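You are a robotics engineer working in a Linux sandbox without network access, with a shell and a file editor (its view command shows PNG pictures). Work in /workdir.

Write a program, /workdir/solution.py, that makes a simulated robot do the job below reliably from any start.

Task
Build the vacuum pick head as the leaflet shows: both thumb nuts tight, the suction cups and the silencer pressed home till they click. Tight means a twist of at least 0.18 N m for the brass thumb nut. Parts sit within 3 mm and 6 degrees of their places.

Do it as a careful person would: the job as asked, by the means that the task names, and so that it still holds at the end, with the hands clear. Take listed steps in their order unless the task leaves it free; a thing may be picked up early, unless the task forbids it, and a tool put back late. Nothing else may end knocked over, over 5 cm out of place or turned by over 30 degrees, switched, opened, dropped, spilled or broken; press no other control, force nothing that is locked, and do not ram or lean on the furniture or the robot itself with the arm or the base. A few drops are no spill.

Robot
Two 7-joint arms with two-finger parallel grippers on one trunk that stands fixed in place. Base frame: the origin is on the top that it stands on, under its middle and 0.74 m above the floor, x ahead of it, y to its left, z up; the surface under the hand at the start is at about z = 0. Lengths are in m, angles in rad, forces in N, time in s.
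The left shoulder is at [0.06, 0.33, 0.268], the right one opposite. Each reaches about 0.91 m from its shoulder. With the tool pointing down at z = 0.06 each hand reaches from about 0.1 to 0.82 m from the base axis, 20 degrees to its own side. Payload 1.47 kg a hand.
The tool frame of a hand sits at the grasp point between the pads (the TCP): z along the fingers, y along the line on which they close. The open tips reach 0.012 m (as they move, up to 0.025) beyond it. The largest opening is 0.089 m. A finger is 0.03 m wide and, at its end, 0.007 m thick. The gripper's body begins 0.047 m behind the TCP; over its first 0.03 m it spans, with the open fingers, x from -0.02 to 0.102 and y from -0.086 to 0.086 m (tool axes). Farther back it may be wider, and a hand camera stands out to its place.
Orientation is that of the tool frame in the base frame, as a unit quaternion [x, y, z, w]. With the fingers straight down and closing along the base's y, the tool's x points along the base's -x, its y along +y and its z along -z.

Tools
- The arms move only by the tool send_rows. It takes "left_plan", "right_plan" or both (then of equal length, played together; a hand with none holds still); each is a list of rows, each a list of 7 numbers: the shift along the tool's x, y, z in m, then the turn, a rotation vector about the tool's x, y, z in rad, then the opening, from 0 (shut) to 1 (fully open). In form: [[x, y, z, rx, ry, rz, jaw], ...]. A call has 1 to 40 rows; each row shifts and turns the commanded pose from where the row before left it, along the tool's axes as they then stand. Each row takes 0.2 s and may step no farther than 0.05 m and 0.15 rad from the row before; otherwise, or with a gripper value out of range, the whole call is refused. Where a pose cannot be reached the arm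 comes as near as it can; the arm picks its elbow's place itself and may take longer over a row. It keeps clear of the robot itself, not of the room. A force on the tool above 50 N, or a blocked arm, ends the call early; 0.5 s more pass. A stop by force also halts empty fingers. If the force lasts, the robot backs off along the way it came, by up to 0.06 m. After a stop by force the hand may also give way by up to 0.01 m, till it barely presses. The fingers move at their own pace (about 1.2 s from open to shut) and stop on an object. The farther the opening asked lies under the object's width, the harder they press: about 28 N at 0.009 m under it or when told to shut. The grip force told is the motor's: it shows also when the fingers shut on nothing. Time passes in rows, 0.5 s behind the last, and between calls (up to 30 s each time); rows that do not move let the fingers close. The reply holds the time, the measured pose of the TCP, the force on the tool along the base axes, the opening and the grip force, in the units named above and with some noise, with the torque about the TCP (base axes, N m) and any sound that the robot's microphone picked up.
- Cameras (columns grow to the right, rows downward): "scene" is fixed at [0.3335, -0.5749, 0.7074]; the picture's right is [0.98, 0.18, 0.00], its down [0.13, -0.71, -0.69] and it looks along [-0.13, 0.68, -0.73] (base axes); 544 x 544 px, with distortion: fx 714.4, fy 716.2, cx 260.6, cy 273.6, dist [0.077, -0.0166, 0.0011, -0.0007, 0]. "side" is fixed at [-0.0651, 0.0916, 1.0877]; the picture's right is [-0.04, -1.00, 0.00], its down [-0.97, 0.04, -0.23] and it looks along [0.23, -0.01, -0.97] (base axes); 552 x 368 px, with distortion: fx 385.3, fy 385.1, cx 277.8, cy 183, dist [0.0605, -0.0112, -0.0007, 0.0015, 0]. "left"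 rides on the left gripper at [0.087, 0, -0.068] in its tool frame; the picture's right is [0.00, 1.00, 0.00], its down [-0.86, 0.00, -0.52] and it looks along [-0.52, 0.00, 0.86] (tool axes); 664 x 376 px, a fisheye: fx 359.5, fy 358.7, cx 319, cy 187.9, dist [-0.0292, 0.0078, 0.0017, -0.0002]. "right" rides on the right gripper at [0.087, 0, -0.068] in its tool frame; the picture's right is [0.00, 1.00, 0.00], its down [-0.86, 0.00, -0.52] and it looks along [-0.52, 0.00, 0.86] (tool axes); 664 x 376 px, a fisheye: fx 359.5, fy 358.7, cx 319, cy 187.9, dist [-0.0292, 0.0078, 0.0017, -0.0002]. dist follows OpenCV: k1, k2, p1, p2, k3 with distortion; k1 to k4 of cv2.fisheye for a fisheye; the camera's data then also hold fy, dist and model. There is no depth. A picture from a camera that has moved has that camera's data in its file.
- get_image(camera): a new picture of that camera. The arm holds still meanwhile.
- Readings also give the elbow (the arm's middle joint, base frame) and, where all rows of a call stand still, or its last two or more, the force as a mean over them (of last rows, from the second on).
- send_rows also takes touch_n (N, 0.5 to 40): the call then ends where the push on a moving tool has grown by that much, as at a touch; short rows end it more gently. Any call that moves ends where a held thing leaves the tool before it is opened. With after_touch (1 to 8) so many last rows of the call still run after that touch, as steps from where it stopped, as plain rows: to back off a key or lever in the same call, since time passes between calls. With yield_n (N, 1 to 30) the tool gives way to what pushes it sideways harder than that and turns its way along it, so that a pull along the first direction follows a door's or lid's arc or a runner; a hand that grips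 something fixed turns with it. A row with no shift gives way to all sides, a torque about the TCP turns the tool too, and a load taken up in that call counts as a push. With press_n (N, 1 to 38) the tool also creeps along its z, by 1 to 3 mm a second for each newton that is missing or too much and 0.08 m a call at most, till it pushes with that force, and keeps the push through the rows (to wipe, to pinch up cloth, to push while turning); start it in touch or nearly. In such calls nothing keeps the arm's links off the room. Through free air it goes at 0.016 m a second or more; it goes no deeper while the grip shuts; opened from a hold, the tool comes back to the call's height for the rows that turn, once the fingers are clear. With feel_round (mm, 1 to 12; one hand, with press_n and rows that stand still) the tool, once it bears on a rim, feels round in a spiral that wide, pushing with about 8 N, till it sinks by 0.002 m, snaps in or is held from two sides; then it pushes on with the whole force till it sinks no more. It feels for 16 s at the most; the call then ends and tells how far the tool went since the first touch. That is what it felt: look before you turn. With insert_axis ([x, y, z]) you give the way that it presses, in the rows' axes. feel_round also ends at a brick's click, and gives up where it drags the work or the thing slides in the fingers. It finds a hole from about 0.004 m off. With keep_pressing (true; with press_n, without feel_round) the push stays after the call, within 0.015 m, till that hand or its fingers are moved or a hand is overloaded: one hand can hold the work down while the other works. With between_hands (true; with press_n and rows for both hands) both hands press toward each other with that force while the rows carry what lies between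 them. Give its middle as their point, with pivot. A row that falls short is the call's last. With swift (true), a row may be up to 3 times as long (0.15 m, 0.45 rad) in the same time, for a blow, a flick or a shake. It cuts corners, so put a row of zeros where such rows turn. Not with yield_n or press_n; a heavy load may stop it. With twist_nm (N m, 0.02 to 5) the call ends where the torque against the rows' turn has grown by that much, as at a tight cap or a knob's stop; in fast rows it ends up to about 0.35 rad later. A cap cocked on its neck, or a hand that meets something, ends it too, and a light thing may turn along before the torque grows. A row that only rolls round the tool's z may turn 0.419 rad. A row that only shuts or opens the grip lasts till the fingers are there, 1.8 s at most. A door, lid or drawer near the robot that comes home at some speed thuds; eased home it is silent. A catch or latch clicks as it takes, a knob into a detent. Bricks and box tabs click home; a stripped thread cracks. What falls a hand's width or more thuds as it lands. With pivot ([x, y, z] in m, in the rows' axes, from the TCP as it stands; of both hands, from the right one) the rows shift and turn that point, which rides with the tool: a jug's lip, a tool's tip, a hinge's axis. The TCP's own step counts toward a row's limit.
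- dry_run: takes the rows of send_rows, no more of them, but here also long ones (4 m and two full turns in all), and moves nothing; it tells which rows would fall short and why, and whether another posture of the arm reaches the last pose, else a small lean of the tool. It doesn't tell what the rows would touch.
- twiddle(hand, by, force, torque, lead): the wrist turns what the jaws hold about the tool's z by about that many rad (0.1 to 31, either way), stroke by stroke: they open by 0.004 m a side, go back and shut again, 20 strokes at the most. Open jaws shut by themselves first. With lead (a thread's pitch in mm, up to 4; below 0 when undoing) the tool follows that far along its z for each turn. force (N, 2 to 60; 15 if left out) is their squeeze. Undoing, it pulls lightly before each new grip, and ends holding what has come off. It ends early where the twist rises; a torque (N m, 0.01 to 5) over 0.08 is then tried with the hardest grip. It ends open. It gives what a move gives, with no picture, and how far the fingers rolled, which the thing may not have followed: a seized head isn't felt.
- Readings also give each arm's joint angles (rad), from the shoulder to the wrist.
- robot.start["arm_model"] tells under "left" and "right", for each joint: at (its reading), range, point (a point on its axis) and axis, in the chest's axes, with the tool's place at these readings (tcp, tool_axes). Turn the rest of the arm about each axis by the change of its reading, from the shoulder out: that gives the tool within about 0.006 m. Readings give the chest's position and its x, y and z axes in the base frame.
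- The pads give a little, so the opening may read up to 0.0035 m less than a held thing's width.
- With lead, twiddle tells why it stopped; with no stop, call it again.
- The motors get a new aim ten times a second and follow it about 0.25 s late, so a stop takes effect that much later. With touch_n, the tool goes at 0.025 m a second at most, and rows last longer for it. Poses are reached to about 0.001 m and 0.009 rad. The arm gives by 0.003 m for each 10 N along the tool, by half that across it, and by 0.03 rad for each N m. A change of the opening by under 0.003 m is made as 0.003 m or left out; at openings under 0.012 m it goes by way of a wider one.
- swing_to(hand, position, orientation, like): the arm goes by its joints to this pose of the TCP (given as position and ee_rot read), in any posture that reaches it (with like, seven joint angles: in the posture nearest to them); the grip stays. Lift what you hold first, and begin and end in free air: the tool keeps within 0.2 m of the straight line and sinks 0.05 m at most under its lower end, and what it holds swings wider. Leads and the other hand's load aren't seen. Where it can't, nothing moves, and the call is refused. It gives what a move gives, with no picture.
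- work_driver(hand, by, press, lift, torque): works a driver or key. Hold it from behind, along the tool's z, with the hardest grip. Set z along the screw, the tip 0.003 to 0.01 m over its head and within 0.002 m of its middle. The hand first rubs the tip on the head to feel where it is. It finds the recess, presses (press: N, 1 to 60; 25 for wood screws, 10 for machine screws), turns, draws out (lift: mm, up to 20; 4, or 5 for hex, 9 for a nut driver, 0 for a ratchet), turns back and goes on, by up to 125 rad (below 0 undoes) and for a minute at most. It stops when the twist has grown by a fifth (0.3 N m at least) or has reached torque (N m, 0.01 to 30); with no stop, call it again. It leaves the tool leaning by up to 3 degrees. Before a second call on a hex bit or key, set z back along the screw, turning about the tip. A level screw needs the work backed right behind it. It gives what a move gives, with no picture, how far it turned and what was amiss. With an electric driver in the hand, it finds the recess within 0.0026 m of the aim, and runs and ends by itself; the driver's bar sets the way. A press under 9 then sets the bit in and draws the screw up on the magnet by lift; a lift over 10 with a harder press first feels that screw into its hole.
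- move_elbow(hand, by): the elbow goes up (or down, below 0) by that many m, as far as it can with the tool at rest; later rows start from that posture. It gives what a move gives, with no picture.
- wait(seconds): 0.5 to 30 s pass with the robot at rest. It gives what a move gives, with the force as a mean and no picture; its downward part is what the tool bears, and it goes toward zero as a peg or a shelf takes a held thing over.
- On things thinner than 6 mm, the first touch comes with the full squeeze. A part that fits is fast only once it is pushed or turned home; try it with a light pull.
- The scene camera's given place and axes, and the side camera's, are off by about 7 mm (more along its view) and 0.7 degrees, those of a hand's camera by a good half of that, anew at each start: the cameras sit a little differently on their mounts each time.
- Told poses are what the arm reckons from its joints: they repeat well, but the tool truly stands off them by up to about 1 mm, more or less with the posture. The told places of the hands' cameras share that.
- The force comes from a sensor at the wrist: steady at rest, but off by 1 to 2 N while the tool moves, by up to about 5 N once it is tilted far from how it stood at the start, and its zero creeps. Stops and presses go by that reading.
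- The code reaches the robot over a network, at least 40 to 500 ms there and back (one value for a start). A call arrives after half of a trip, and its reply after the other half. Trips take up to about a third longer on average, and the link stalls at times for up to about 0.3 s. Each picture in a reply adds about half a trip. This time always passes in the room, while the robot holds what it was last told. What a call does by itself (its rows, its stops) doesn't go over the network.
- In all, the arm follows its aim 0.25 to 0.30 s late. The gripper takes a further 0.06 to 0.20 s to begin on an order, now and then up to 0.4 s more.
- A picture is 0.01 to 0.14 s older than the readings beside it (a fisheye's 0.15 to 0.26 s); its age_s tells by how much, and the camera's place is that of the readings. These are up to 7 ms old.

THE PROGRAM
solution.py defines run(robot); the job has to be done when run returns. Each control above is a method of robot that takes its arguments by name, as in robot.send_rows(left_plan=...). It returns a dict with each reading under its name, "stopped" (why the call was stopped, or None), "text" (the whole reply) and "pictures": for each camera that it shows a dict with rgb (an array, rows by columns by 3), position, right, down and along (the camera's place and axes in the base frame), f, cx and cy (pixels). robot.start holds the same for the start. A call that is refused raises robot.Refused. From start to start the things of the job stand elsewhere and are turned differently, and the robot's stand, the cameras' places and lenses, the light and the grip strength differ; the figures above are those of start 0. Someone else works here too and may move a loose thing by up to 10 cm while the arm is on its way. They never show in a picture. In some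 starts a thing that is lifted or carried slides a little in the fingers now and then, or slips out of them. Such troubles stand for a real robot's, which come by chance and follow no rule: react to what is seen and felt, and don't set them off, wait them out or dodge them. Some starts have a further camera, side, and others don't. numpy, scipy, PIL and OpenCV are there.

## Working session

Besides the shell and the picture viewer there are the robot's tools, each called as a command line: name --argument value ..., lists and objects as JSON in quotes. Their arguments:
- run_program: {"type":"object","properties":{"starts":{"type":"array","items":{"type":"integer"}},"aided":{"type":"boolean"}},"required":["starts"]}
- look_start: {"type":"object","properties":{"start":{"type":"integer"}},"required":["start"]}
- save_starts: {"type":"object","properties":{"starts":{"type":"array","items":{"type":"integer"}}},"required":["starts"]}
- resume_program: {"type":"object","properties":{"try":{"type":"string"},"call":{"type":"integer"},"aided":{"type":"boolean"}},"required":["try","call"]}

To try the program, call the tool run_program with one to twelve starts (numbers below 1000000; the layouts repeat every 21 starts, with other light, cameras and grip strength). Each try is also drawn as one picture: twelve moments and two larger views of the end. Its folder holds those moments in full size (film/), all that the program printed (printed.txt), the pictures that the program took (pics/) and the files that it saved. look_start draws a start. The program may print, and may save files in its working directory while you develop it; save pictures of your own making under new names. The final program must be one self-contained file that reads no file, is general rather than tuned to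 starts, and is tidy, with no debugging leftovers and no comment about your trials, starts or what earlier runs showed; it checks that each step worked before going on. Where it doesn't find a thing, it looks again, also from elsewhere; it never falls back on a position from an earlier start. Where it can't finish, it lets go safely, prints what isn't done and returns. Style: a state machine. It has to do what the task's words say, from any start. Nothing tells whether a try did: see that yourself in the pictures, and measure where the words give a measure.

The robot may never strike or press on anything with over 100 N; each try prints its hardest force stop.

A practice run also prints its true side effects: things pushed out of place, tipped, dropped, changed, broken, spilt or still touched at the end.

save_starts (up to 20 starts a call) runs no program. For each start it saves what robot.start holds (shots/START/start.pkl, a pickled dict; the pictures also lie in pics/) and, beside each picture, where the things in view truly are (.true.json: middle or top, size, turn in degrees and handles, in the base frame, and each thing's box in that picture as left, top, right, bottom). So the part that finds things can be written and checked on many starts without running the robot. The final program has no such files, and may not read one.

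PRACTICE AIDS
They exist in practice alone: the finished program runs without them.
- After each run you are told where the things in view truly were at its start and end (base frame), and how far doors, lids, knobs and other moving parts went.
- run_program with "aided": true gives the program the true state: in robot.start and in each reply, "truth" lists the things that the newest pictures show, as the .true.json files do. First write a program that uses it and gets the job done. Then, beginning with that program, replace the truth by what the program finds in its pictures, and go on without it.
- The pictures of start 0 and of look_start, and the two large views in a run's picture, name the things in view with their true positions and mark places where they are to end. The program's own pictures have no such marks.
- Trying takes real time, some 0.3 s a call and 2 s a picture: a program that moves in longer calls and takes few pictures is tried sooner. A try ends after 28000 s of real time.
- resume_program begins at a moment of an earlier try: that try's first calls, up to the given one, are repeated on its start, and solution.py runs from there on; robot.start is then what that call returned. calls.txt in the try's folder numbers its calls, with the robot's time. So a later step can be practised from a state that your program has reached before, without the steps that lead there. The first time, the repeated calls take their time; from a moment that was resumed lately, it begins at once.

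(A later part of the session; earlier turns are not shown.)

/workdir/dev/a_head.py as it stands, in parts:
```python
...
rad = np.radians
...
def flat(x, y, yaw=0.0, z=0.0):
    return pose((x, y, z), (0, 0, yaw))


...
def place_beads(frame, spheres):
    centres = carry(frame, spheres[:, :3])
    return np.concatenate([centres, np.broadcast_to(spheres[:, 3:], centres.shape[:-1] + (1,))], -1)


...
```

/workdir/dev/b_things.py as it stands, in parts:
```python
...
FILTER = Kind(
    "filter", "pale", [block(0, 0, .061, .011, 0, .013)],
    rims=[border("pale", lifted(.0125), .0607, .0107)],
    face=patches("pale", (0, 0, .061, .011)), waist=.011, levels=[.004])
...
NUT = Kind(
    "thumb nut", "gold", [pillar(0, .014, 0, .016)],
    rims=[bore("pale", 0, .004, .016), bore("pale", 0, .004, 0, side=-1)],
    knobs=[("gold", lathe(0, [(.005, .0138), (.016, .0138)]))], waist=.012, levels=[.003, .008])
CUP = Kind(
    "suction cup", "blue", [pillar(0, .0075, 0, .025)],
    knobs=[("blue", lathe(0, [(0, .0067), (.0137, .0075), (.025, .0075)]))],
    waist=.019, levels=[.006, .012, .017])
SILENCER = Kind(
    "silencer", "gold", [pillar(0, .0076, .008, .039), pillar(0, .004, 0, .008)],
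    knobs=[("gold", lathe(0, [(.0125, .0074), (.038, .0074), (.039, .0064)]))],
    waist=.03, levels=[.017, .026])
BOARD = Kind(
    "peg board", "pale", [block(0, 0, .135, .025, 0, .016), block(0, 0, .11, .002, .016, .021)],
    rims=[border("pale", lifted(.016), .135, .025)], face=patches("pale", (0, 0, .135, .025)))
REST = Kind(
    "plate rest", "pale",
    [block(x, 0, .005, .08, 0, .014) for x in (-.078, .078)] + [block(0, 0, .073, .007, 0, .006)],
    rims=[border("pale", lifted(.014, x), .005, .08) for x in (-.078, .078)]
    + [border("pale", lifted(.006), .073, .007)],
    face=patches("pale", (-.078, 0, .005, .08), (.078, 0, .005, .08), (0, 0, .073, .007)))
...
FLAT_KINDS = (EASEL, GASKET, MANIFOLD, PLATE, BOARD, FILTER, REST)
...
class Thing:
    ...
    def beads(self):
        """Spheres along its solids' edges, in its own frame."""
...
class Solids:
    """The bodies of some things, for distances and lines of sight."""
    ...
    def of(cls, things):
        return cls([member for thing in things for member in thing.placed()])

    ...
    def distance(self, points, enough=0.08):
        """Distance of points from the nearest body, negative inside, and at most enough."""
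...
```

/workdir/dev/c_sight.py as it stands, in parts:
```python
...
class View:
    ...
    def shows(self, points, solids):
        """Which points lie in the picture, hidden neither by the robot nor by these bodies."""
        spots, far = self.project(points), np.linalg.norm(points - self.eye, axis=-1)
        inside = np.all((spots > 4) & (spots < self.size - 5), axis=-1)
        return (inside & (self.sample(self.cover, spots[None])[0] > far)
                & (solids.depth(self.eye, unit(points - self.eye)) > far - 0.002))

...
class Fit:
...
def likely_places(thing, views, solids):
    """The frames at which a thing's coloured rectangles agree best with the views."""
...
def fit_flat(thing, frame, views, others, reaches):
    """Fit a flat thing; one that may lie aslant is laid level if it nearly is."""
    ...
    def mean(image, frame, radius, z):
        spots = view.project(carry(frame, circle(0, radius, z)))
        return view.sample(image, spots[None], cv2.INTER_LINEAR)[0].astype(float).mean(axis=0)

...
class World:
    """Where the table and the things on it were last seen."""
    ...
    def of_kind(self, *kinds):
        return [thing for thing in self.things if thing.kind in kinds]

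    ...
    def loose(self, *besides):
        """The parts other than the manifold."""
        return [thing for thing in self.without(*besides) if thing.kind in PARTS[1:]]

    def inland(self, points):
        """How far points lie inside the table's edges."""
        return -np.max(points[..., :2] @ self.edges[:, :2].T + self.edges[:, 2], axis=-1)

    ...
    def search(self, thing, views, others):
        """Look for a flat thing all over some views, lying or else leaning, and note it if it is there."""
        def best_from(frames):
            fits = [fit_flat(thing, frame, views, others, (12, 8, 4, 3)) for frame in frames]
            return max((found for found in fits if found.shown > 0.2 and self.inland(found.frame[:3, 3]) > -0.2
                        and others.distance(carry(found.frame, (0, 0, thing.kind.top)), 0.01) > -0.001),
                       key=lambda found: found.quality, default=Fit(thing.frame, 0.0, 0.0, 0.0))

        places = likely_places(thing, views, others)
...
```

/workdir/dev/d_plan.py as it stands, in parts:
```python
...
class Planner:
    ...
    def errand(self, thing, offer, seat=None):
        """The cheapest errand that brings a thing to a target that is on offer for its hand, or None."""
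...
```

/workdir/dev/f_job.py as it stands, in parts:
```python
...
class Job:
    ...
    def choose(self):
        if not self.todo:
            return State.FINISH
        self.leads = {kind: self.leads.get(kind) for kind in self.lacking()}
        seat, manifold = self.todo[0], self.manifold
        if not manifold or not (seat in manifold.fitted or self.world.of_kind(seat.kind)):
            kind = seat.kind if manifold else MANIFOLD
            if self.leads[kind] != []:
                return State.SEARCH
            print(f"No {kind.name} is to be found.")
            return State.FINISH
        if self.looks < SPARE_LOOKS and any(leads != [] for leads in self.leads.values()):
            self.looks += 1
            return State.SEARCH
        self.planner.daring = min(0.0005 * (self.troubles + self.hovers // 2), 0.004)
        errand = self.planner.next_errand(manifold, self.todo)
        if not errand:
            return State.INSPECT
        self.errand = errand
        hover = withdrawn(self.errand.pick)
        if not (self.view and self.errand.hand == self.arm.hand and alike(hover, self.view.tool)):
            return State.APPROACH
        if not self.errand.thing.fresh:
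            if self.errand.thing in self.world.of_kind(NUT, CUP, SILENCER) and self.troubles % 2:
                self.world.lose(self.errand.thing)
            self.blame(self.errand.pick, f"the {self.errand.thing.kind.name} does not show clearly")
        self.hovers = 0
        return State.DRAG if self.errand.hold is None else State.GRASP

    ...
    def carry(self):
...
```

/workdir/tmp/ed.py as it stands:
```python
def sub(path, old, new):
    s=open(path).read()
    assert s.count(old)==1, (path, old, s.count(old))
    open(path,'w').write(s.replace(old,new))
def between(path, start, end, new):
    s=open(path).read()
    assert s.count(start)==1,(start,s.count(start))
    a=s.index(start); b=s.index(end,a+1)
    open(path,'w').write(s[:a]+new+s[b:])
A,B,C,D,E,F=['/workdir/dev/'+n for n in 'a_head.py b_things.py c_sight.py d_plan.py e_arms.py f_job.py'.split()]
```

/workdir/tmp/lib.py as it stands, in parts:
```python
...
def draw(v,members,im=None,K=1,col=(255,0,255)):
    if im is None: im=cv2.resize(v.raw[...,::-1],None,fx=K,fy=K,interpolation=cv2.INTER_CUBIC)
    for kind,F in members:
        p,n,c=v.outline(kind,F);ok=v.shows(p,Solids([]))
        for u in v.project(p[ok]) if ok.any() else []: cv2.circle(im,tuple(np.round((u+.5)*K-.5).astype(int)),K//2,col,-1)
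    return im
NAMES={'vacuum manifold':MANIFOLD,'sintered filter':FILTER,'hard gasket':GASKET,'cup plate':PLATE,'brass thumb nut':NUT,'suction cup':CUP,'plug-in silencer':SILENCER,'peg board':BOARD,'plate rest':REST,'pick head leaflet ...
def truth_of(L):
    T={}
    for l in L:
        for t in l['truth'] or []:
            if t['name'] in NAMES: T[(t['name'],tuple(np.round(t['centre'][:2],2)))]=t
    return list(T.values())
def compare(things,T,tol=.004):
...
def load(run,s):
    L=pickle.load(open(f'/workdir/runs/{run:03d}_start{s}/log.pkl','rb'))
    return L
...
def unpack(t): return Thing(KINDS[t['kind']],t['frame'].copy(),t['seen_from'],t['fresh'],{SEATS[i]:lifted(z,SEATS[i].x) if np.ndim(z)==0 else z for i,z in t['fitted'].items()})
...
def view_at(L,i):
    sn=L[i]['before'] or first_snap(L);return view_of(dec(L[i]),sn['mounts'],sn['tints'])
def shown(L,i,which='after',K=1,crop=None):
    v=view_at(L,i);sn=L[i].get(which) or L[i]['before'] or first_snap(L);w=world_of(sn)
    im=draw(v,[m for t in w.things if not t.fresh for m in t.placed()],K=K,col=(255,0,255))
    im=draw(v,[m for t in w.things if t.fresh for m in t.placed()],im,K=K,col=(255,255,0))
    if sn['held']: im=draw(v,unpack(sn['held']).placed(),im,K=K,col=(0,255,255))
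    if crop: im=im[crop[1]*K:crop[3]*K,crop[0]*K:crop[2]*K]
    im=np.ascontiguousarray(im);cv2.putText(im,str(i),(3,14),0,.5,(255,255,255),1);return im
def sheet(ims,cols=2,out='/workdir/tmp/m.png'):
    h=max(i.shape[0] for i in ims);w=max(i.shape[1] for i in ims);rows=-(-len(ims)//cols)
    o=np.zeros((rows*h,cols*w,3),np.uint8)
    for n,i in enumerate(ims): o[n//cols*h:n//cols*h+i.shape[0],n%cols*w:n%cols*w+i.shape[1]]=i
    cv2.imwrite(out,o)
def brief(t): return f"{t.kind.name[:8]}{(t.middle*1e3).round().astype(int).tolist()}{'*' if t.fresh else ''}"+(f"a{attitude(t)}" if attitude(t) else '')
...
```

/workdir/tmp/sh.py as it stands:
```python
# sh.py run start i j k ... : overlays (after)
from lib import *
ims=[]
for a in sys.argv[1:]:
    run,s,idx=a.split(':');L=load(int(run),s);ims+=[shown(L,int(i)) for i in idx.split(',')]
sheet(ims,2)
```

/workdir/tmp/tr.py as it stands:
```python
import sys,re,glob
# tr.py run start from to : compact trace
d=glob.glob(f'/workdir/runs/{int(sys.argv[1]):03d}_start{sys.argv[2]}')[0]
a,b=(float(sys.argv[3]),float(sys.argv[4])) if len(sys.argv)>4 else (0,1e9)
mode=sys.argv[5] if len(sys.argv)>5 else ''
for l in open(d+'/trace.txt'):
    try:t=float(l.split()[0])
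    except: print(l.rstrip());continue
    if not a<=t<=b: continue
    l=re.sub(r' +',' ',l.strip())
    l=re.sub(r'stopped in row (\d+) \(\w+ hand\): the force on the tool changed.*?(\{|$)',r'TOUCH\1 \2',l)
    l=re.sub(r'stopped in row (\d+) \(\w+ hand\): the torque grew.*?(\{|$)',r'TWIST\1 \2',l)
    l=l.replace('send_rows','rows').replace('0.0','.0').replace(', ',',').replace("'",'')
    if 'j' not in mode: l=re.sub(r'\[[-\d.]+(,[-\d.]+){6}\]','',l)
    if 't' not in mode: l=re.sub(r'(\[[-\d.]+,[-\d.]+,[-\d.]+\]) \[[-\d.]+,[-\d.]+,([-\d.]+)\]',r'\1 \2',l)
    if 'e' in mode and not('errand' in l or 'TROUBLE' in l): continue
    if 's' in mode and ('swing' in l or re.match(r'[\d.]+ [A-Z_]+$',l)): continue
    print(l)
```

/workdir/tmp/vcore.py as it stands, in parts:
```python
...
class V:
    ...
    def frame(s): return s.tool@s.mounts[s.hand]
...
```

View /workdir/tmp/m.png

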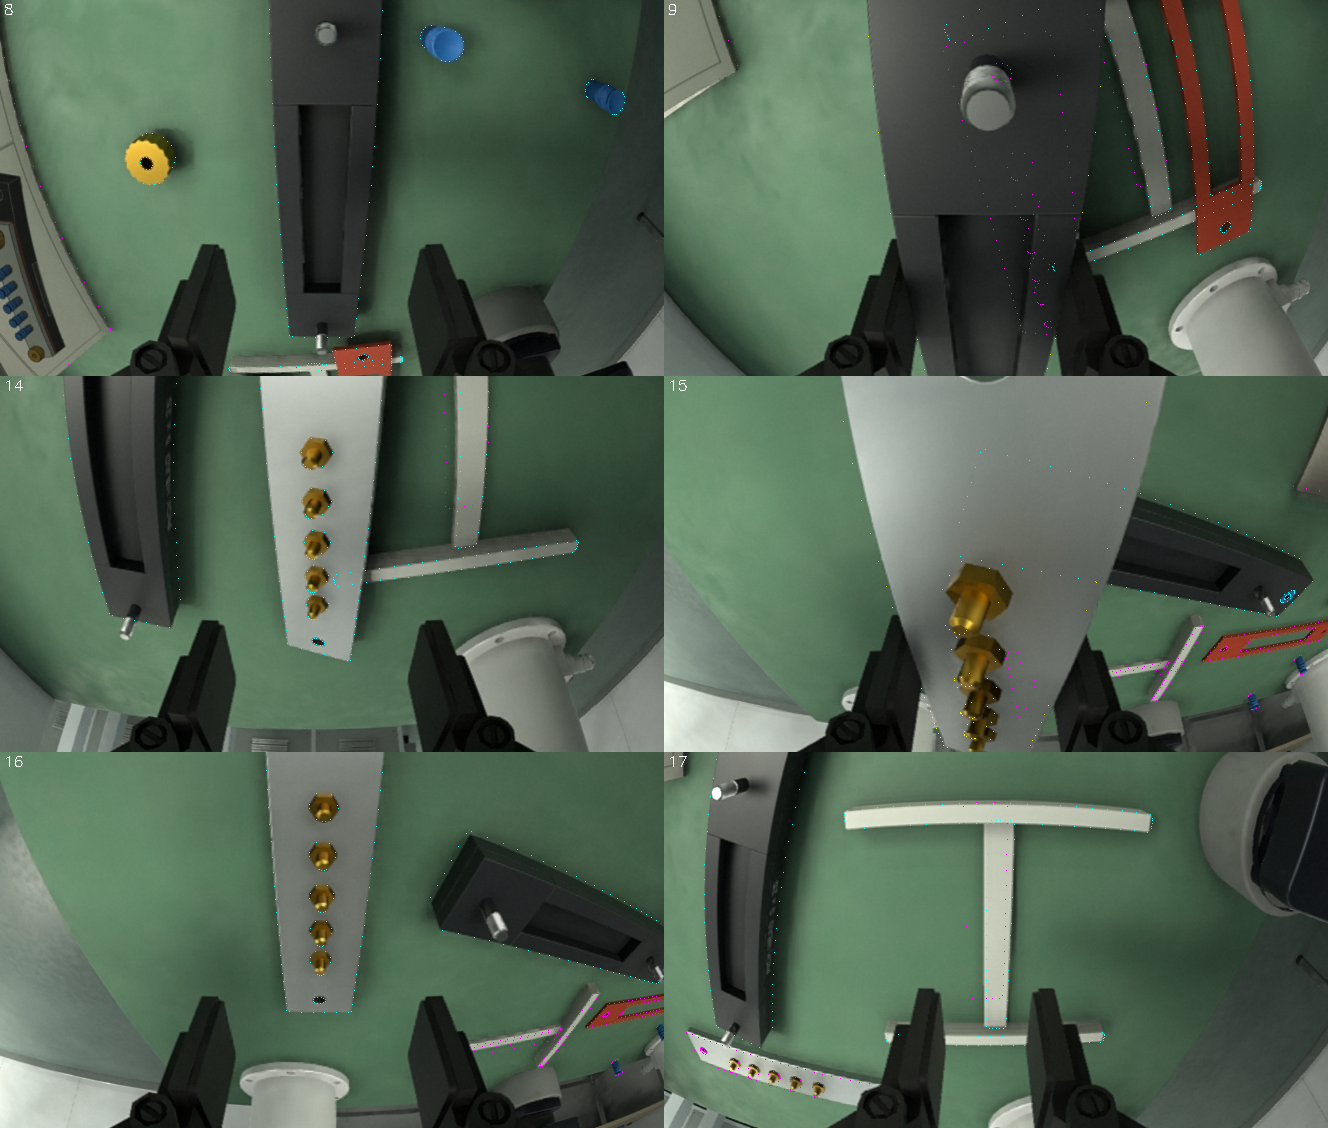

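```bash
cd /workdir && cat dev/b_things.py
```

```text
# ------------------------------------------------------------------ things
# A thing's frame lies in the middle of its underside, with x along its length.

STUDS, MIDDLE, PORT = (-0.1215, 0.0725), -0.0245, 0.1215
BARBS = (-0.05, -0.025, 0.0, 0.025, 0.05)


def block(x, y, half_x, half_y, low, high, corner=0.0):
    """A box with round corners: its pose, and its half sizes with the corners' radius."""
    return pose((x, y, (low + high) / 2)), (half_x, half_y, (high - low) / 2, corner)


def pillar(x, radius, low, high):
    return block(x, 0, radius, radius, low, high, radius)


def circle(x, radius, z, count=24):
    turns = (np.arange(count) + 0.5) * 2 * np.pi / count
    return np.c_[x + radius * np.sin(turns), radius * np.cos(turns), np.full(count, z)]


def lathe(x, profile):
    """Points on a turned shape, from pairs of height and radius."""
    return np.vstack([circle(x, radius, z) for z, radius in profile])


@dataclass
class Rim:
    """Edges across which a colour's channel falls; where a side shows, they lie lower by sink."""
    colour: str
    points: np.ndarray
    along: np.ndarray
    outward: np.ndarray
    sink: float = 0.0
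    side: float = 0.0  # 1 if it shows only from above, -1 if only from below


def border(colour, frame, half_x, half_y, hole=False, sink=0.0):
    """The rim of a rectangle that lies in a frame's xy plane."""
    rows = []
    for axis, length, offset in ((0, half_x, half_y), (1, half_y, half_x)):
        along, outward = np.eye(3)[axis], np.eye(3)[1 - axis]
        steps = np.linspace(-1, 1, int(np.clip(length / 0.004, 5, 26))) * (length - 0.002)
        rows += [(step * along + side * offset * outward, along, side * outward)
                 for side in (1, -1) for step in steps]
    points, along, outward = np.swapaxes(rows, 0, 1) @ frame[:3, :3].T
    return Rim(colour, points + frame[:3, 3], along, -outward if hole else outward, sink)


def bore(colour, x, radius, z, side=1):
    outward = circle(0, 1.0, 0.0, 12)
    return Rim(colour, outward * radius + [x, 0, z], np.cross(UP, outward), -outward, side=side)


def patches(colour, *boxes):
    """Rectangles (x, y, half sizes) of one colour with bare table round them, as seen from above."""
    return [(paint, x, y, half_x + grow, half_y + grow)
            for paint, grow in (("table", 0.013), (None, 0.004), (colour, -0.001))
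            for x, y, half_x, half_y in boxes]


@dataclass(eq=False)
class Kind:
    name: str
    colour: str
    solids: list
    rims: list = ()     # edges to match in pictures
    knobs: list = ()    # colours and point clouds whose outlines are matched
    face: list = ()     # coloured rectangles to search for; round parts have none
    waist: float = 0.0  # height on which the pads are centred
    levels: list = ()   # heights to which the finger tips may come down, the best first

    def __post_init__(self):
        self.round = not self.face
        for frame, size in self.solids[:1]:
            self.half_length, self.width, self.top = size[0], 2 * size[1], frame[2, 3] + size[2]


def lifted(z, x=0.0):
    return pose((x, 0, z))


MANIFOLD = Kind(
    "manifold", "dark",
    [block(0, 0, .137, .024, 0, .024)] + [pillar(x, .004, .024, .048) for x in STUDS],
    rims=[border("dark", lifted(.024), .1372, .024, sink=.024), bore("blue", PORT, .0035, .024)],
    knobs=[("blue", circle(PORT, .0075, .024))],
    face=patches("dark", (0, 0, .137, .024)) + [("blue", PORT, 0, .005, .005)], waist=.016, levels=[.006])
BARE_POCKET = Kind("pocket", "dark", [], rims=[border("pale", lifted(.024, MIDDLE), .062, .012, hole=True)])
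BARE_STUDS = Kind("studs", "pale", [],
                  knobs=[("pale", lathe(x, [(.036, .0038), (.047, .0038), (.048, .003)])) for x in STUDS])
FILTER = Kind(
    "filter", "pale", [block(0, 0, .061, .011, 0, .013)],
    rims=[border("pale", lifted(.0125), .0607, .0107)],
    face=patches("pale", (0, 0, .061, .011)), waist=.011, levels=[.004])
GASKET = Kind(
    "gasket", "red", [block(0, 0, .113, .024, 0, .004)],
    rims=[border("pale", lifted(.004), .113, .024), border("pale", lifted(.004), .064, .0131, hole=True),
          bore("pale", -.097, .0045, .004), bore("pale", .097, .0045, .004)],
    face=patches("red", (0, 0, .113, .024)) + [(None, 0, 0, .066, .015)], waist=.002, levels=[-.007, -.001])
PLATE = Kind(
    "cup plate", "pale", [block(0, 0, .113, .024, 0, .008)] + [pillar(x, .005, .008, .02) for x in BARBS],
    rims=[border("pale", lifted(.008), .113, .024),
          bore("pale", -.097, .0045, .008), bore("pale", .097, .0045, .008)],
    knobs=[("gold", np.vstack([circle(0, .006, z, 6)[:, [1, 0, 2]] + [x, 0, 0] for z in (.008, .012)]
                              + [circle(x, .0023, .02, 12)])) for x in BARBS],
    face=patches("pale", (0, 0, .113, .024)) + [("gold", x, 0, .004, .004) for x in BARBS],
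    waist=.005, levels=[-.003, .001])
NUT = Kind(
    "thumb nut", "gold", [pillar(0, .014, 0, .016)],
    rims=[bore("pale", 0, .004, .016), bore("pale", 0, .004, 0, side=-1)],
    knobs=[("gold", lathe(0, [(.005, .0138), (.016, .0138)]))], waist=.012, levels=[.003, .008])
CUP = Kind(
    "suction cup", "blue", [pillar(0, .0075, 0, .025)],
    knobs=[("blue", lathe(0, [(0, .0067), (.0137, .0075), (.025, .0075)]))],
    waist=.019, levels=[.006, .012, .017])
SILENCER = Kind(
    "silencer", "gold", [pillar(0, .0076, .008, .039), pillar(0, .004, 0, .008)],
    knobs=[("gold", lathe(0, [(.0125, .0074), (.038, .0074), (.039, .0064)]))],
    waist=.03, levels=[.017, .026])
BOARD = Kind(
    "peg board", "pale", [block(0, 0, .135, .025, 0, .016), block(0, 0, .11, .002, .016, .021)],
    rims=[border("pale", lifted(.016), .135, .025)], face=patches("pale", (0, 0, .135, .025)))
REST = Kind(
    "plate rest", "pale",
    [block(x, 0, .005, .08, 0, .014) for x in (-.078, .078)] + [block(0, 0, .073, .007, 0, .006)],
    rims=[border("pale", lifted(.014, x), .005, .08) for x in (-.078, .078)]
    + [border("pale", lifted(.006), .073, .007)],
    face=patches("pale", (-.078, 0, .005, .08), (.078, 0, .005, .08), (0, 0, .073, .007)))
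SHEET = pose((0, -.018, .133), (rad(59.5), 0, 0))
EASEL = Kind(
    "leaflet", "pale", [block(0, 0, .21, .0965, 0, .004), (SHEET @ lifted(-.05), (.21, .154, .05, 0))],
    rims=[border("pale", SHEET, .21, .153)],
    face=[("table", 0, -.1, .235, .025), (None, 0, 0, .214, .1), ("pale", 0, -.07, .21, .025)])
WALL = Kind("wall", "pale", [block(0, 0, .01, 1.5, 0, .38)])
COLUMN = Kind("arm's base", "pale", [pillar(0, .077, .037, .095), pillar(0, .066, .095, .17)])
POST = Kind("post", "dark", [pillar(0, .05, 0, .05), block(-.003, 0, .077, .03, .082, .109, .008)])
FLAT_KINDS = (EASEL, GASKET, MANIFOLD, PLATE, BOARD, FILTER, REST)
PARTS = (MANIFOLD, FILTER, GASKET, PLATE, NUT, CUP, SILENCER)


@dataclass(eq=False)
class Seat:
    """A part's place along the manifold, and the heights of its underside on the way there."""
    name: str
    kind: Kind
    x: float
    entry: float  # where it meets the manifold if it is off centre
    sunk: float   # how deep the hand brings it before it is let go, pressed or turned
    home: float

    @property
    def place(self):
        return lifted(self.home, self.x)

    def is_home(self, place):
        """Whether a flat part that has this place on the manifold lies all the way down, at both ends."""
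        return abs(place[2, 3] - self.home) + abs(place[2, 0]) * 0.86 * self.kind.half_length < 0.0048


SEATS = ([Seat("filter in its pocket", FILTER, MIDDLE, .024, .0205, .0145),
          Seat("gasket over the studs", GASKET, MIDDLE, .048, .032, .024),
          Seat("cup plate over the studs", PLATE, MIDDLE, .048, .032, .028)]
         + [Seat(f"thumb nut {n + 1} tight", NUT, x, .048, .0434, .036) for n, x in enumerate(STUDS)]
         + [Seat(f"suction cup {n + 1} clicked home", CUP, MIDDLE + x, .048, .0402, .0402)
            for n, x in enumerate(BARBS)]
         + [Seat("silencer clicked home", SILENCER, PORT, .024, .017, .016)])


@dataclass(eq=False)
class Thing:
    kind: Kind
    frame: np.ndarray
    seen_from: float = 1.0                       # distance of the best look at it
    fresh: bool = False                          # whether the newest picture placed it
    fitted: dict = field(default_factory=dict)   # seats that are taken, with each part's place

    def members(self):
        """Its own kind and those of the parts on it, each with its place in the thing's frame."""
        return [(self.kind, np.eye(4))] + [(seat.kind, place) for seat, place in self.fitted.items()]

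    def features(self):
        """The members whose edges show in pictures."""
        kinds = {seat.kind for seat in self.fitted}
        bare = [kind for kind, cover in ((BARE_POCKET, FILTER), (BARE_STUDS, GASKET))
                if self.kind is MANIFOLD and cover not in kinds]
        own, *parts = self.members()
        return ([own] + [(kind, np.eye(4)) for kind in bare]
                + [(kind, place) for kind, place in parts if PLATE not in kinds or kind not in (FILTER, GASKET)])

    def placed(self):
        return [(kind, self.frame @ place) for kind, place in self.members()]

    @property
    def middle(self):
        return carry(self.frame, (0, 0, self.kind.top / 2))

    def beads(self):
        """Spheres along its solids' edges, in its own frame."""
        out = []
        for kind, place in self.members():
            for frame, (half_x, half_y, half_z, corner) in kind.solids:
                radius = min(half_y, half_z)
                counts = np.ceil((np.array([half_x, half_y, half_z]) - radius) / max(radius, 0.006)) + 1
                spans = [np.linspace(radius - half, half - radius, int(min(count, 12)))
                         for half, count in zip((half_x, half_y, half_z), counts)]
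                points = np.array(list(itertools.product(*spans)))
                points = points[np.hypot(*points[:, :2].T) <= (corner or 1)]
                out.append(np.c_[carry(place @ frame, points), np.full(len(points), radius)])
        return np.vstack(out)


def resting(kind, quarters):
    """A part's frame over the point below its middle, tipped by so many quarter turns."""
    tipped = about(1, quarters * np.pi / 2)
    return lifted(np.abs(tipped[2, :3]) @ (kind.width, 0, kind.top) / 2) @ tipped @ lifted(-kind.top / 2)


def attitude(thing):
    """Whether it stands (0), lies (1) or stands on its head (2)."""
    return int(round(np.arccos(np.clip(thing.frame[2, 2], -1, 1)) / (np.pi / 2)))


def aslant(thing, by=rad(8)):
    """Whether a flat thing leans on something with one of its long edges."""
    return not thing.kind.round and abs(thing.frame[2, 1]) > np.sin(by)


def stance(thing):
    """The frame below its middle over which the fingers come down."""
    if aslant(thing):
        roll = np.arctan2(thing.frame[2, 1], thing.frame[2, 2])
        return shifted(thing.frame @ about(0, -roll), -thing.kind.width / 2 * abs(np.sin(roll)) * UP)
    return thing.frame @ inverse(resting(thing.kind, attitude(thing)))


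class Solids:
    """The bodies of some things, for distances and lines of sight."""
    FACES = unit(np.array([[1, 0, 0], [0, 1, 0], [0, 0, 1], [1, 1, 0], [1, -1, 0]], float))

    def __init__(self, members):
        self.solids = [(inverse(frame @ place), np.array(size))
                       for kind, frame in members for place, size in kind.solids]

    @classmethod
    def of(cls, things):
        return cls([member for thing in things for member in thing.placed()])

    def __add__(self, other):
        both = Solids([])
        both.solids = self.solids + other.solids
        return both

    def distance(self, points, enough=0.08):
        """Distance of points from the nearest body, negative inside, and at most enough."""
        spread = points.reshape(-1, 3)
        out = np.full(len(spread), enough)
        for into, size in self.solids:
            centre = -into[:3, :3].T @ into[:3, 3]
            span = np.abs(into[:3, :3].T) @ size[:3] + enough
            near = np.flatnonzero(np.abs(spread[:, 1] - centre[1]) < span[1])
            near = near[np.all(np.abs(spread[near] - centre) < span, axis=1)]
            x, y, z = (np.abs(carry(into, spread[near])) - size[:3] + size[3] * np.array([1, 1, 0])).T
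            side = np.hypot(np.maximum(x, 0), np.maximum(y, 0)) + np.minimum(np.maximum(x, y), 0) - size[3]
            gap = np.hypot(np.maximum(side, 0), np.maximum(z, 0)) + np.minimum(np.maximum(side, z), 0)
            out[near] = np.minimum(out[near], gap)
        return out.reshape(points.shape[:-1])

    def depth(self, eye, rays):
        """How far rays from an eye run till they meet a body."""
        spread = rays.reshape(-1, 3)
        out = np.full(len(spread), np.inf)
        for into, size in self.solids:
            start = carry(into, eye)
            near = np.flatnonzero((spread @ (start @ into[:3, :3])) ** 2 > start @ start - size[:3] @ size[:3])
            if len(near):
                half = np.r_[size[:3], [(size[0] + size[1] - 2 * size[3]) / np.sqrt(2) + size[3]] * 2]
                start, slope = self.FACES @ start, spread[near] @ (self.FACES @ into[:3, :3]).T + 1e-9
                one, other = (-half - start) / slope, (half - start) / slope
                enter, leave = np.minimum(one, other).max(-1), np.maximum(one, other).min(-1)
                out[near] = np.minimum(out[near], np.where((enter < leave) & (enter > 0), enter, np.inf))
        return out.reshape(rays.shape[:-1])
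```

```bash
cd /workdir/tmp && export OMP_NUM_THREADS=1 && cat > t80.py <<'EOF'
from lib import *
L=load(int(sys.argv[1]),sys.argv[2]);views=[view_at(L,i) for i in range(8)]
w=World(views);print([brief(t) for t in w.things])
f=next(t for t in w.things+w.missing if t.kind is FILTER)
print([k.name for k in FLAT_KINDS])
others=Solids.of([t for t in w.things if not t.kind.round and FLAT_KINDS.index(t.kind)<FLAT_KINDS.index(FILTER)])
for fr in likely_places(f,views,others):
    r=fit_flat(f,fr,views,others,(12,8,4,3));print(fr[:3,3].round(3),r.frame[:3,3].round(3),round(r.quality,2),round(r.shown,2),round(r.count,1))
tr=next(t for t in truth_of(L[:8]) if t['name']=='sintered filter');fr=flat(*tr['centre'][:2],rad(tr['yaw']))
r=fit_flat(f,fr,views,others,(12,8,4,3));print('true',fr[:3,3].round(3),r.frame[:3,3].round(3),round(r.quality,2),round(r.shown,2),round(r.count,1))
sheet([draw(v,[(FILTER,fr)]) for v in views if v.shows(fr[None,:3,3]+[0,0,.013],Solids([])).all()])
EOF
python t80.py 30 160
```

```text
['leaflet[467, -188, 2]*', 'gasket[111, 109, 16]*', 'manifold[160, -165, 12]*', 'cup plat[229, 167, 16]*', 'peg boar[233, -500, 7]*', 'filter[163, 94, 7]*', 'plate re[155, 115, 7]*', 'suction [-12, -218, 13]*', 'silencer[304, -613, 19]*', 'thumb nu[94, -460, 8]*', 'suction [303, -537, 13]*', 'suction [267, -634, 13]*', 'suction [149, -416, 13]*', 'thumb nu[331, -377, 8]*', 'thumb nu[260, -167, 8]*', 'suction [106, -231, 13]*']
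['leaflet', 'gasket', 'manifold', 'cup plate', 'peg board', 'filter', 'plate rest']
[ 0.064 -0.5    0.   ] [ 0.062 -0.499  0.   ] 0.49 1.47 20.0
[0.156 0.14  0.   ] [ 0.156  0.14  -0.   ] 0.34 2.9 29.2
[0.164 0.092 0.   ] [0.163 0.094 0.   ] 0.58 3.9 39.0
[ 0.084 -0.476  0.   ] [ 0.081 -0.474  0.   ] 0.0 1.5 15.0
true [ 0.06  -0.496  0.   ] [ 0.062 -0.5   -0.   ] 0.49 1.47 20.0
```

View /workdir/tmp/m.png

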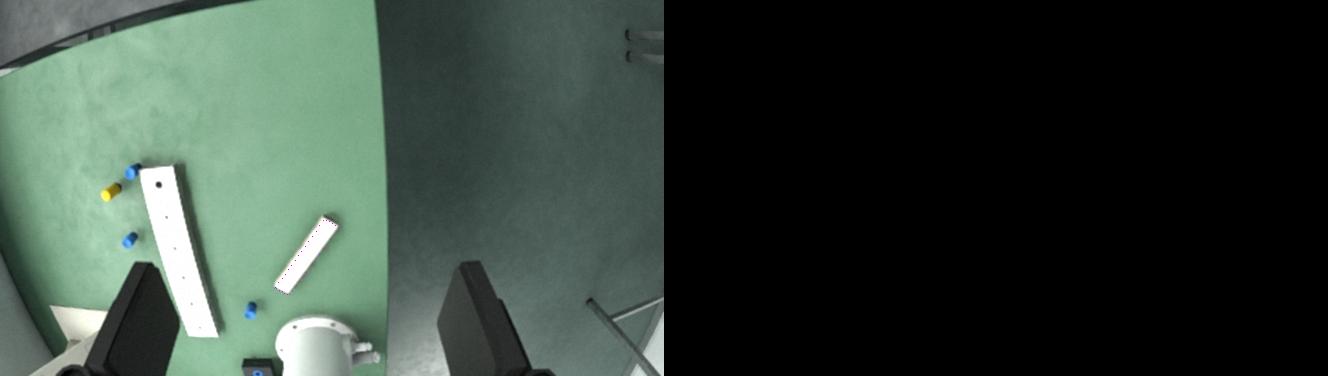

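```bash
cd /workdir/tmp && export OMP_NUM_THREADS=1 && cat > t81.py <<'EOF'
# survey regression over all logged runs: t81.py part nparts [minrun]
from lib import *
dirs=sorted(d for d in glob.glob('/workdir/runs/0*_start*') if os.path.exists(d+'/log.pkl') and int(d.split('/')[-1][:3])>=int((sys.argv+[12])[3]))
seen=set();n=0
for d in dirs:
    run,s=d.split('/')[-1].split('_start')
    if s in seen: continue
    seen.add(s)
    if len(seen)%int(sys.argv[2])!=int(sys.argv[1]): continue
    try:
        L=load(int(run),s);k=next(i for i,l in enumerate(L) if l['before'])
        if k<8: continue
        views=[view_at(L,i) for i in range(k-8,k)];T=truth_of(L[k-8:k])
    except Exception as x: continue
    w=World(views);n+=1
    o,_=compare([t for t in w.things if not t.kind.round],[t for t in T if not NAMES[t['name']].round],.012)
    o=[x for x in o if not x.startswith('EXTRA leaflet') and not x.startswith('leaflet')]
    if o: print(run,s,o,flush=True)
print(n,'surveys')
EOF
(python t81.py 0 2 > r0a.txt 2>&1 & python t81.py 1 2 > r1a.txt 2>&1; wait); cat r0a.txt r1a.txt
```

```text
34 surveys
027 31 ['MISS plate rest[0.18, -0.585, 0.007]']
030 160 ['MISS filter[0.06, -0.496, 0.007]', 'EXTRA filter[0.163, 0.094, 0.007]']
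35 surveys
```

```bash
cd /workdir/tmp && export OMP_NUM_THREADS=1 && cat > p.py <<'EOF'
from ed import *
sub(B,"PLATE, BOARD, FILTER, REST)","PLATE, BOARD, REST, FILTER)")
sub(C,"""        def best_from(frames):
            fits = [fit_flat(thing, frame, views, others, (12, 8, 4, 3)) for frame in frames]
            return max((found for found in fits if found.shown > 0.2 and self.inland(found.frame[:3, 3]) > -0.2
                        and others.distance(carry(found.frame, (0, 0, thing.kind.top)), 0.01) > -0.001),
                       key=lambda found: found.quality, default=Fit(thing.frame, 0.0, 0.0, 0.0))
""","""        def possible(found):
            spheres = place_beads(found.frame, thing.beads())
            buried = others.distance(spheres[:, :3], 0.06) < spheres[:, 3] - 0.003
            return found.shown > 0.2 and self.inland(found.frame[:3, 3]) > -0.2 and buried.mean() < 0.3

        def best_from(frames):
            fits = (fit_flat(thing, frame, views, others, (12, 8, 4, 3)) for frame in frames)
            return max(filter(possible, fits), key=lambda found: found.quality, default=Fit(thing.frame, 0.0, 0.0, 0.0))
""")
sub(F,"if self.errand.thing in self.world.of_kind(NUT, CUP, SILENCER) and self.troubles % 2:","if self.errand.thing in self.world.loose() and self.troubles % 2:")
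EOF
python p.py; (python t81.py 0 2 > r0b.txt 2>&1 & python t81.py 1 2 > r1b.txt 2>&1; wait); cat r0b.txt r1b.txt
```

```text
34 surveys
027 31 ['MISS plate rest[0.18, -0.585, 0.007]']
030 160 ['MISS filter[0.06, -0.496, 0.007]']
35 surveys
```

```bash
cd /workdir/tmp && export OMP_NUM_THREADS=1 && python tr.py 030 166 150 200 s | cut -c1-220 | head -50; python sh.py 30:166:18,19
```

```text
151.6 rows l 4 [0.3273 -.0403 .0423] [-0.1,0.1,0.5] -.01 .0636 
153.2 rows l 5 {touch_n: 4} [0.3272 -.0404 .0224] [0.2,0.2,0.4] -.01 .0636 
155.1 rows l 1 [0.3276 -.0409 .0232] [-1.7,0.7,4.6] -.01 .048 
156.5 rows l 4 [0.3271 -.0400 0.1071] [0.2,0.4,-2.1] .0 .048 
159.4 picture 18
162.0 rows l 6 [0.2490 0.1396 .0831] [.0,0.3,-2.3] .0 .048 
165.7 rows l 14 {touch_n: 3} [0.2489 0.1397 .0577] [-0.2,.0,-1.4] -.01 .048  TOUCH14 
166.5 rows l 1 [0.2492 0.1395 .0570] [0.1,0.8,0.6] -.03 .048 
167.3 rows l 1 [0.2493 0.1394 .0566] [0.2,1.7,2.7] -0.11 .048 
168.1 rows l 1 [0.2491 0.1393 .0561] [0.4,2.0,2.7] -.09 .048 
171.7 rows l 15 [0.2494 0.1393 .0543] [-1.0,0.6,-2.4] -.01 .048 
171.7 off cup plate over the studs [.0,-0.2,-2.3]
172.9 rows l 1 [0.2498 0.1389 .0541] [.0,0.2,0.2] -.01 .0645 
174.3 rows l 4 [0.2495 0.1397 0.1396] [0.1,-0.2,-0.2] -.01 .0645 
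175.4 picture 19
175.4 errand left thumb nut att 0 -> thumb nut 1 tight cost 1.5 open .044 lean 0 [-0.2853 .0595 .0319] [0.2015 .0555 .0358] cpu 3.3
175.4 TROUBLE APPROACH there is no free way for the arm
182.9 picture 20
182.9 errand left thumb nut att 0 -> thumb nut 1 tight cost 1.6 open .044 lean 0 [-0.2853 .0595 .0319] [0.2013 .0551 .0356] cpu 3.5
182.9 TROUBLE APPROACH there is no free way for the arm
190.7 picture 21
190.7 errand left thumb nut att 0 -> thumb nut 1 tight cost 1.7 open .044 lean 0 [-0.2853 .0595 .0319] [0.2013 .0550 .0356] cpu 3.6
190.7 TROUBLE APPROACH there is no free way for the arm
198.7 picture 22
198.7 errand left thumb nut att 0 -> thumb nut 1 tight cost 1.8 open .044 lean 0 [-0.2853 .0595 .0319] [0.2013 .0551 .0356] cpu 3.1
198.7 TROUBLE APPROACH there is no free way for the arm
```

```bash
cd /workdir/tmp && export OMP_NUM_THREADS=1 && python - <<'EOF'
from lib import *
L=load(30,166)
for i,l in enumerate(L[:21]):
    sn=l.get('after') or l['before']
    if sn: print(i,[brief(unpack(t)) for t in sn['things'] if t['kind'] in('thumb nut','leaflet')],[t['kind'] for t in sn['missing']])
print(sn['edges'].round(3))
print([ (t['name'],t['centre'],t['yaw']) for t in truth_of(L) if 'leaf' in t['name']])
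P=np.array([[-.2853,.0595,.01]])
idx=[i for i in range(20) if view_at(L,i).shows(P,Solids([])).all()];print(idx)
sheet([shown(L,i) for i in idx[:4]])
EOF
```

```text
8 ['thumb nu[262, 318, 8]', 'thumb nu[-7, 186, 8]*'] ['leaflet']
9 ['thumb nu[262, 318, 8]', 'thumb nu[-7, 186, 8]'] ['leaflet']
10 ['thumb nu[262, 318, 8]', 'thumb nu[-7, 186, 8]'] ['leaflet']
11 ['thumb nu[262, 318, 8]', 'thumb nu[-7, 186, 8]'] ['leaflet']
12 ['thumb nu[262, 318, 8]', 'thumb nu[-7, 186, 8]'] ['leaflet']
13 ['thumb nu[262, 318, 8]', 'thumb nu[-7, 186, 8]'] ['leaflet']
14 ['thumb nu[262, 318, 8]', 'thumb nu[-7, 186, 8]', 'thumb nu[-285, 59, 8]*'] ['leaflet']
15 ['thumb nu[-7, 186, 8]', 'thumb nu[-285, 59, 8]', 'thumb nu[261, 317, 8]*'] ['leaflet']
16 ['thumb nu[-285, 59, 8]', 'thumb nu[261, 317, 8]', 'thumb nu[-7, 186, 8]*'] ['leaflet']
17 ['thumb nu[-285, 59, 8]', 'thumb nu[261, 317, 8]', 'thumb nu[-7, 186, 8]'] ['leaflet']
18 ['thumb nu[-285, 59, 8]', 'thumb nu[-7, 186, 8]', 'thumb nu[261, 318, 8]*'] ['leaflet']
19 ['thumb nu[-285, 59, 8]', 'thumb nu[261, 318, 8]', 'thumb nu[-8, 186, 8]*'] ['leaflet']
20 ['thumb nu[-285, 59, 8]', 'thumb nu[261, 318, 8]', 'thumb nu[-8, 186, 8]*'] ['leaflet']
[[ 1.    -0.    -0.4  ]
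 [-1.     0.    -0.308]
 [ 0.     1.    -0.868]
 [-0.707 -0.707 -0.529]
 [ 0.07  -0.998 -0.458]
 [-0.999  0.05  -0.344]
 [ 0.707  0.707 -0.885]
 [ 0.243  0.97  -0.932]
 [ 0.038 -0.999 -0.452]
 [-0.    -1.    -0.452]
 [ 0.894 -0.447 -0.542]
 [ 0.707 -0.707 -0.577]
 [-0.707  0.707 -0.795]
 [-0.774  0.633 -0.749]]
[('pick head leaflet', [-0.163, 0.142, 0.133], 90.0)]
[0, 12, 13, 14]
```

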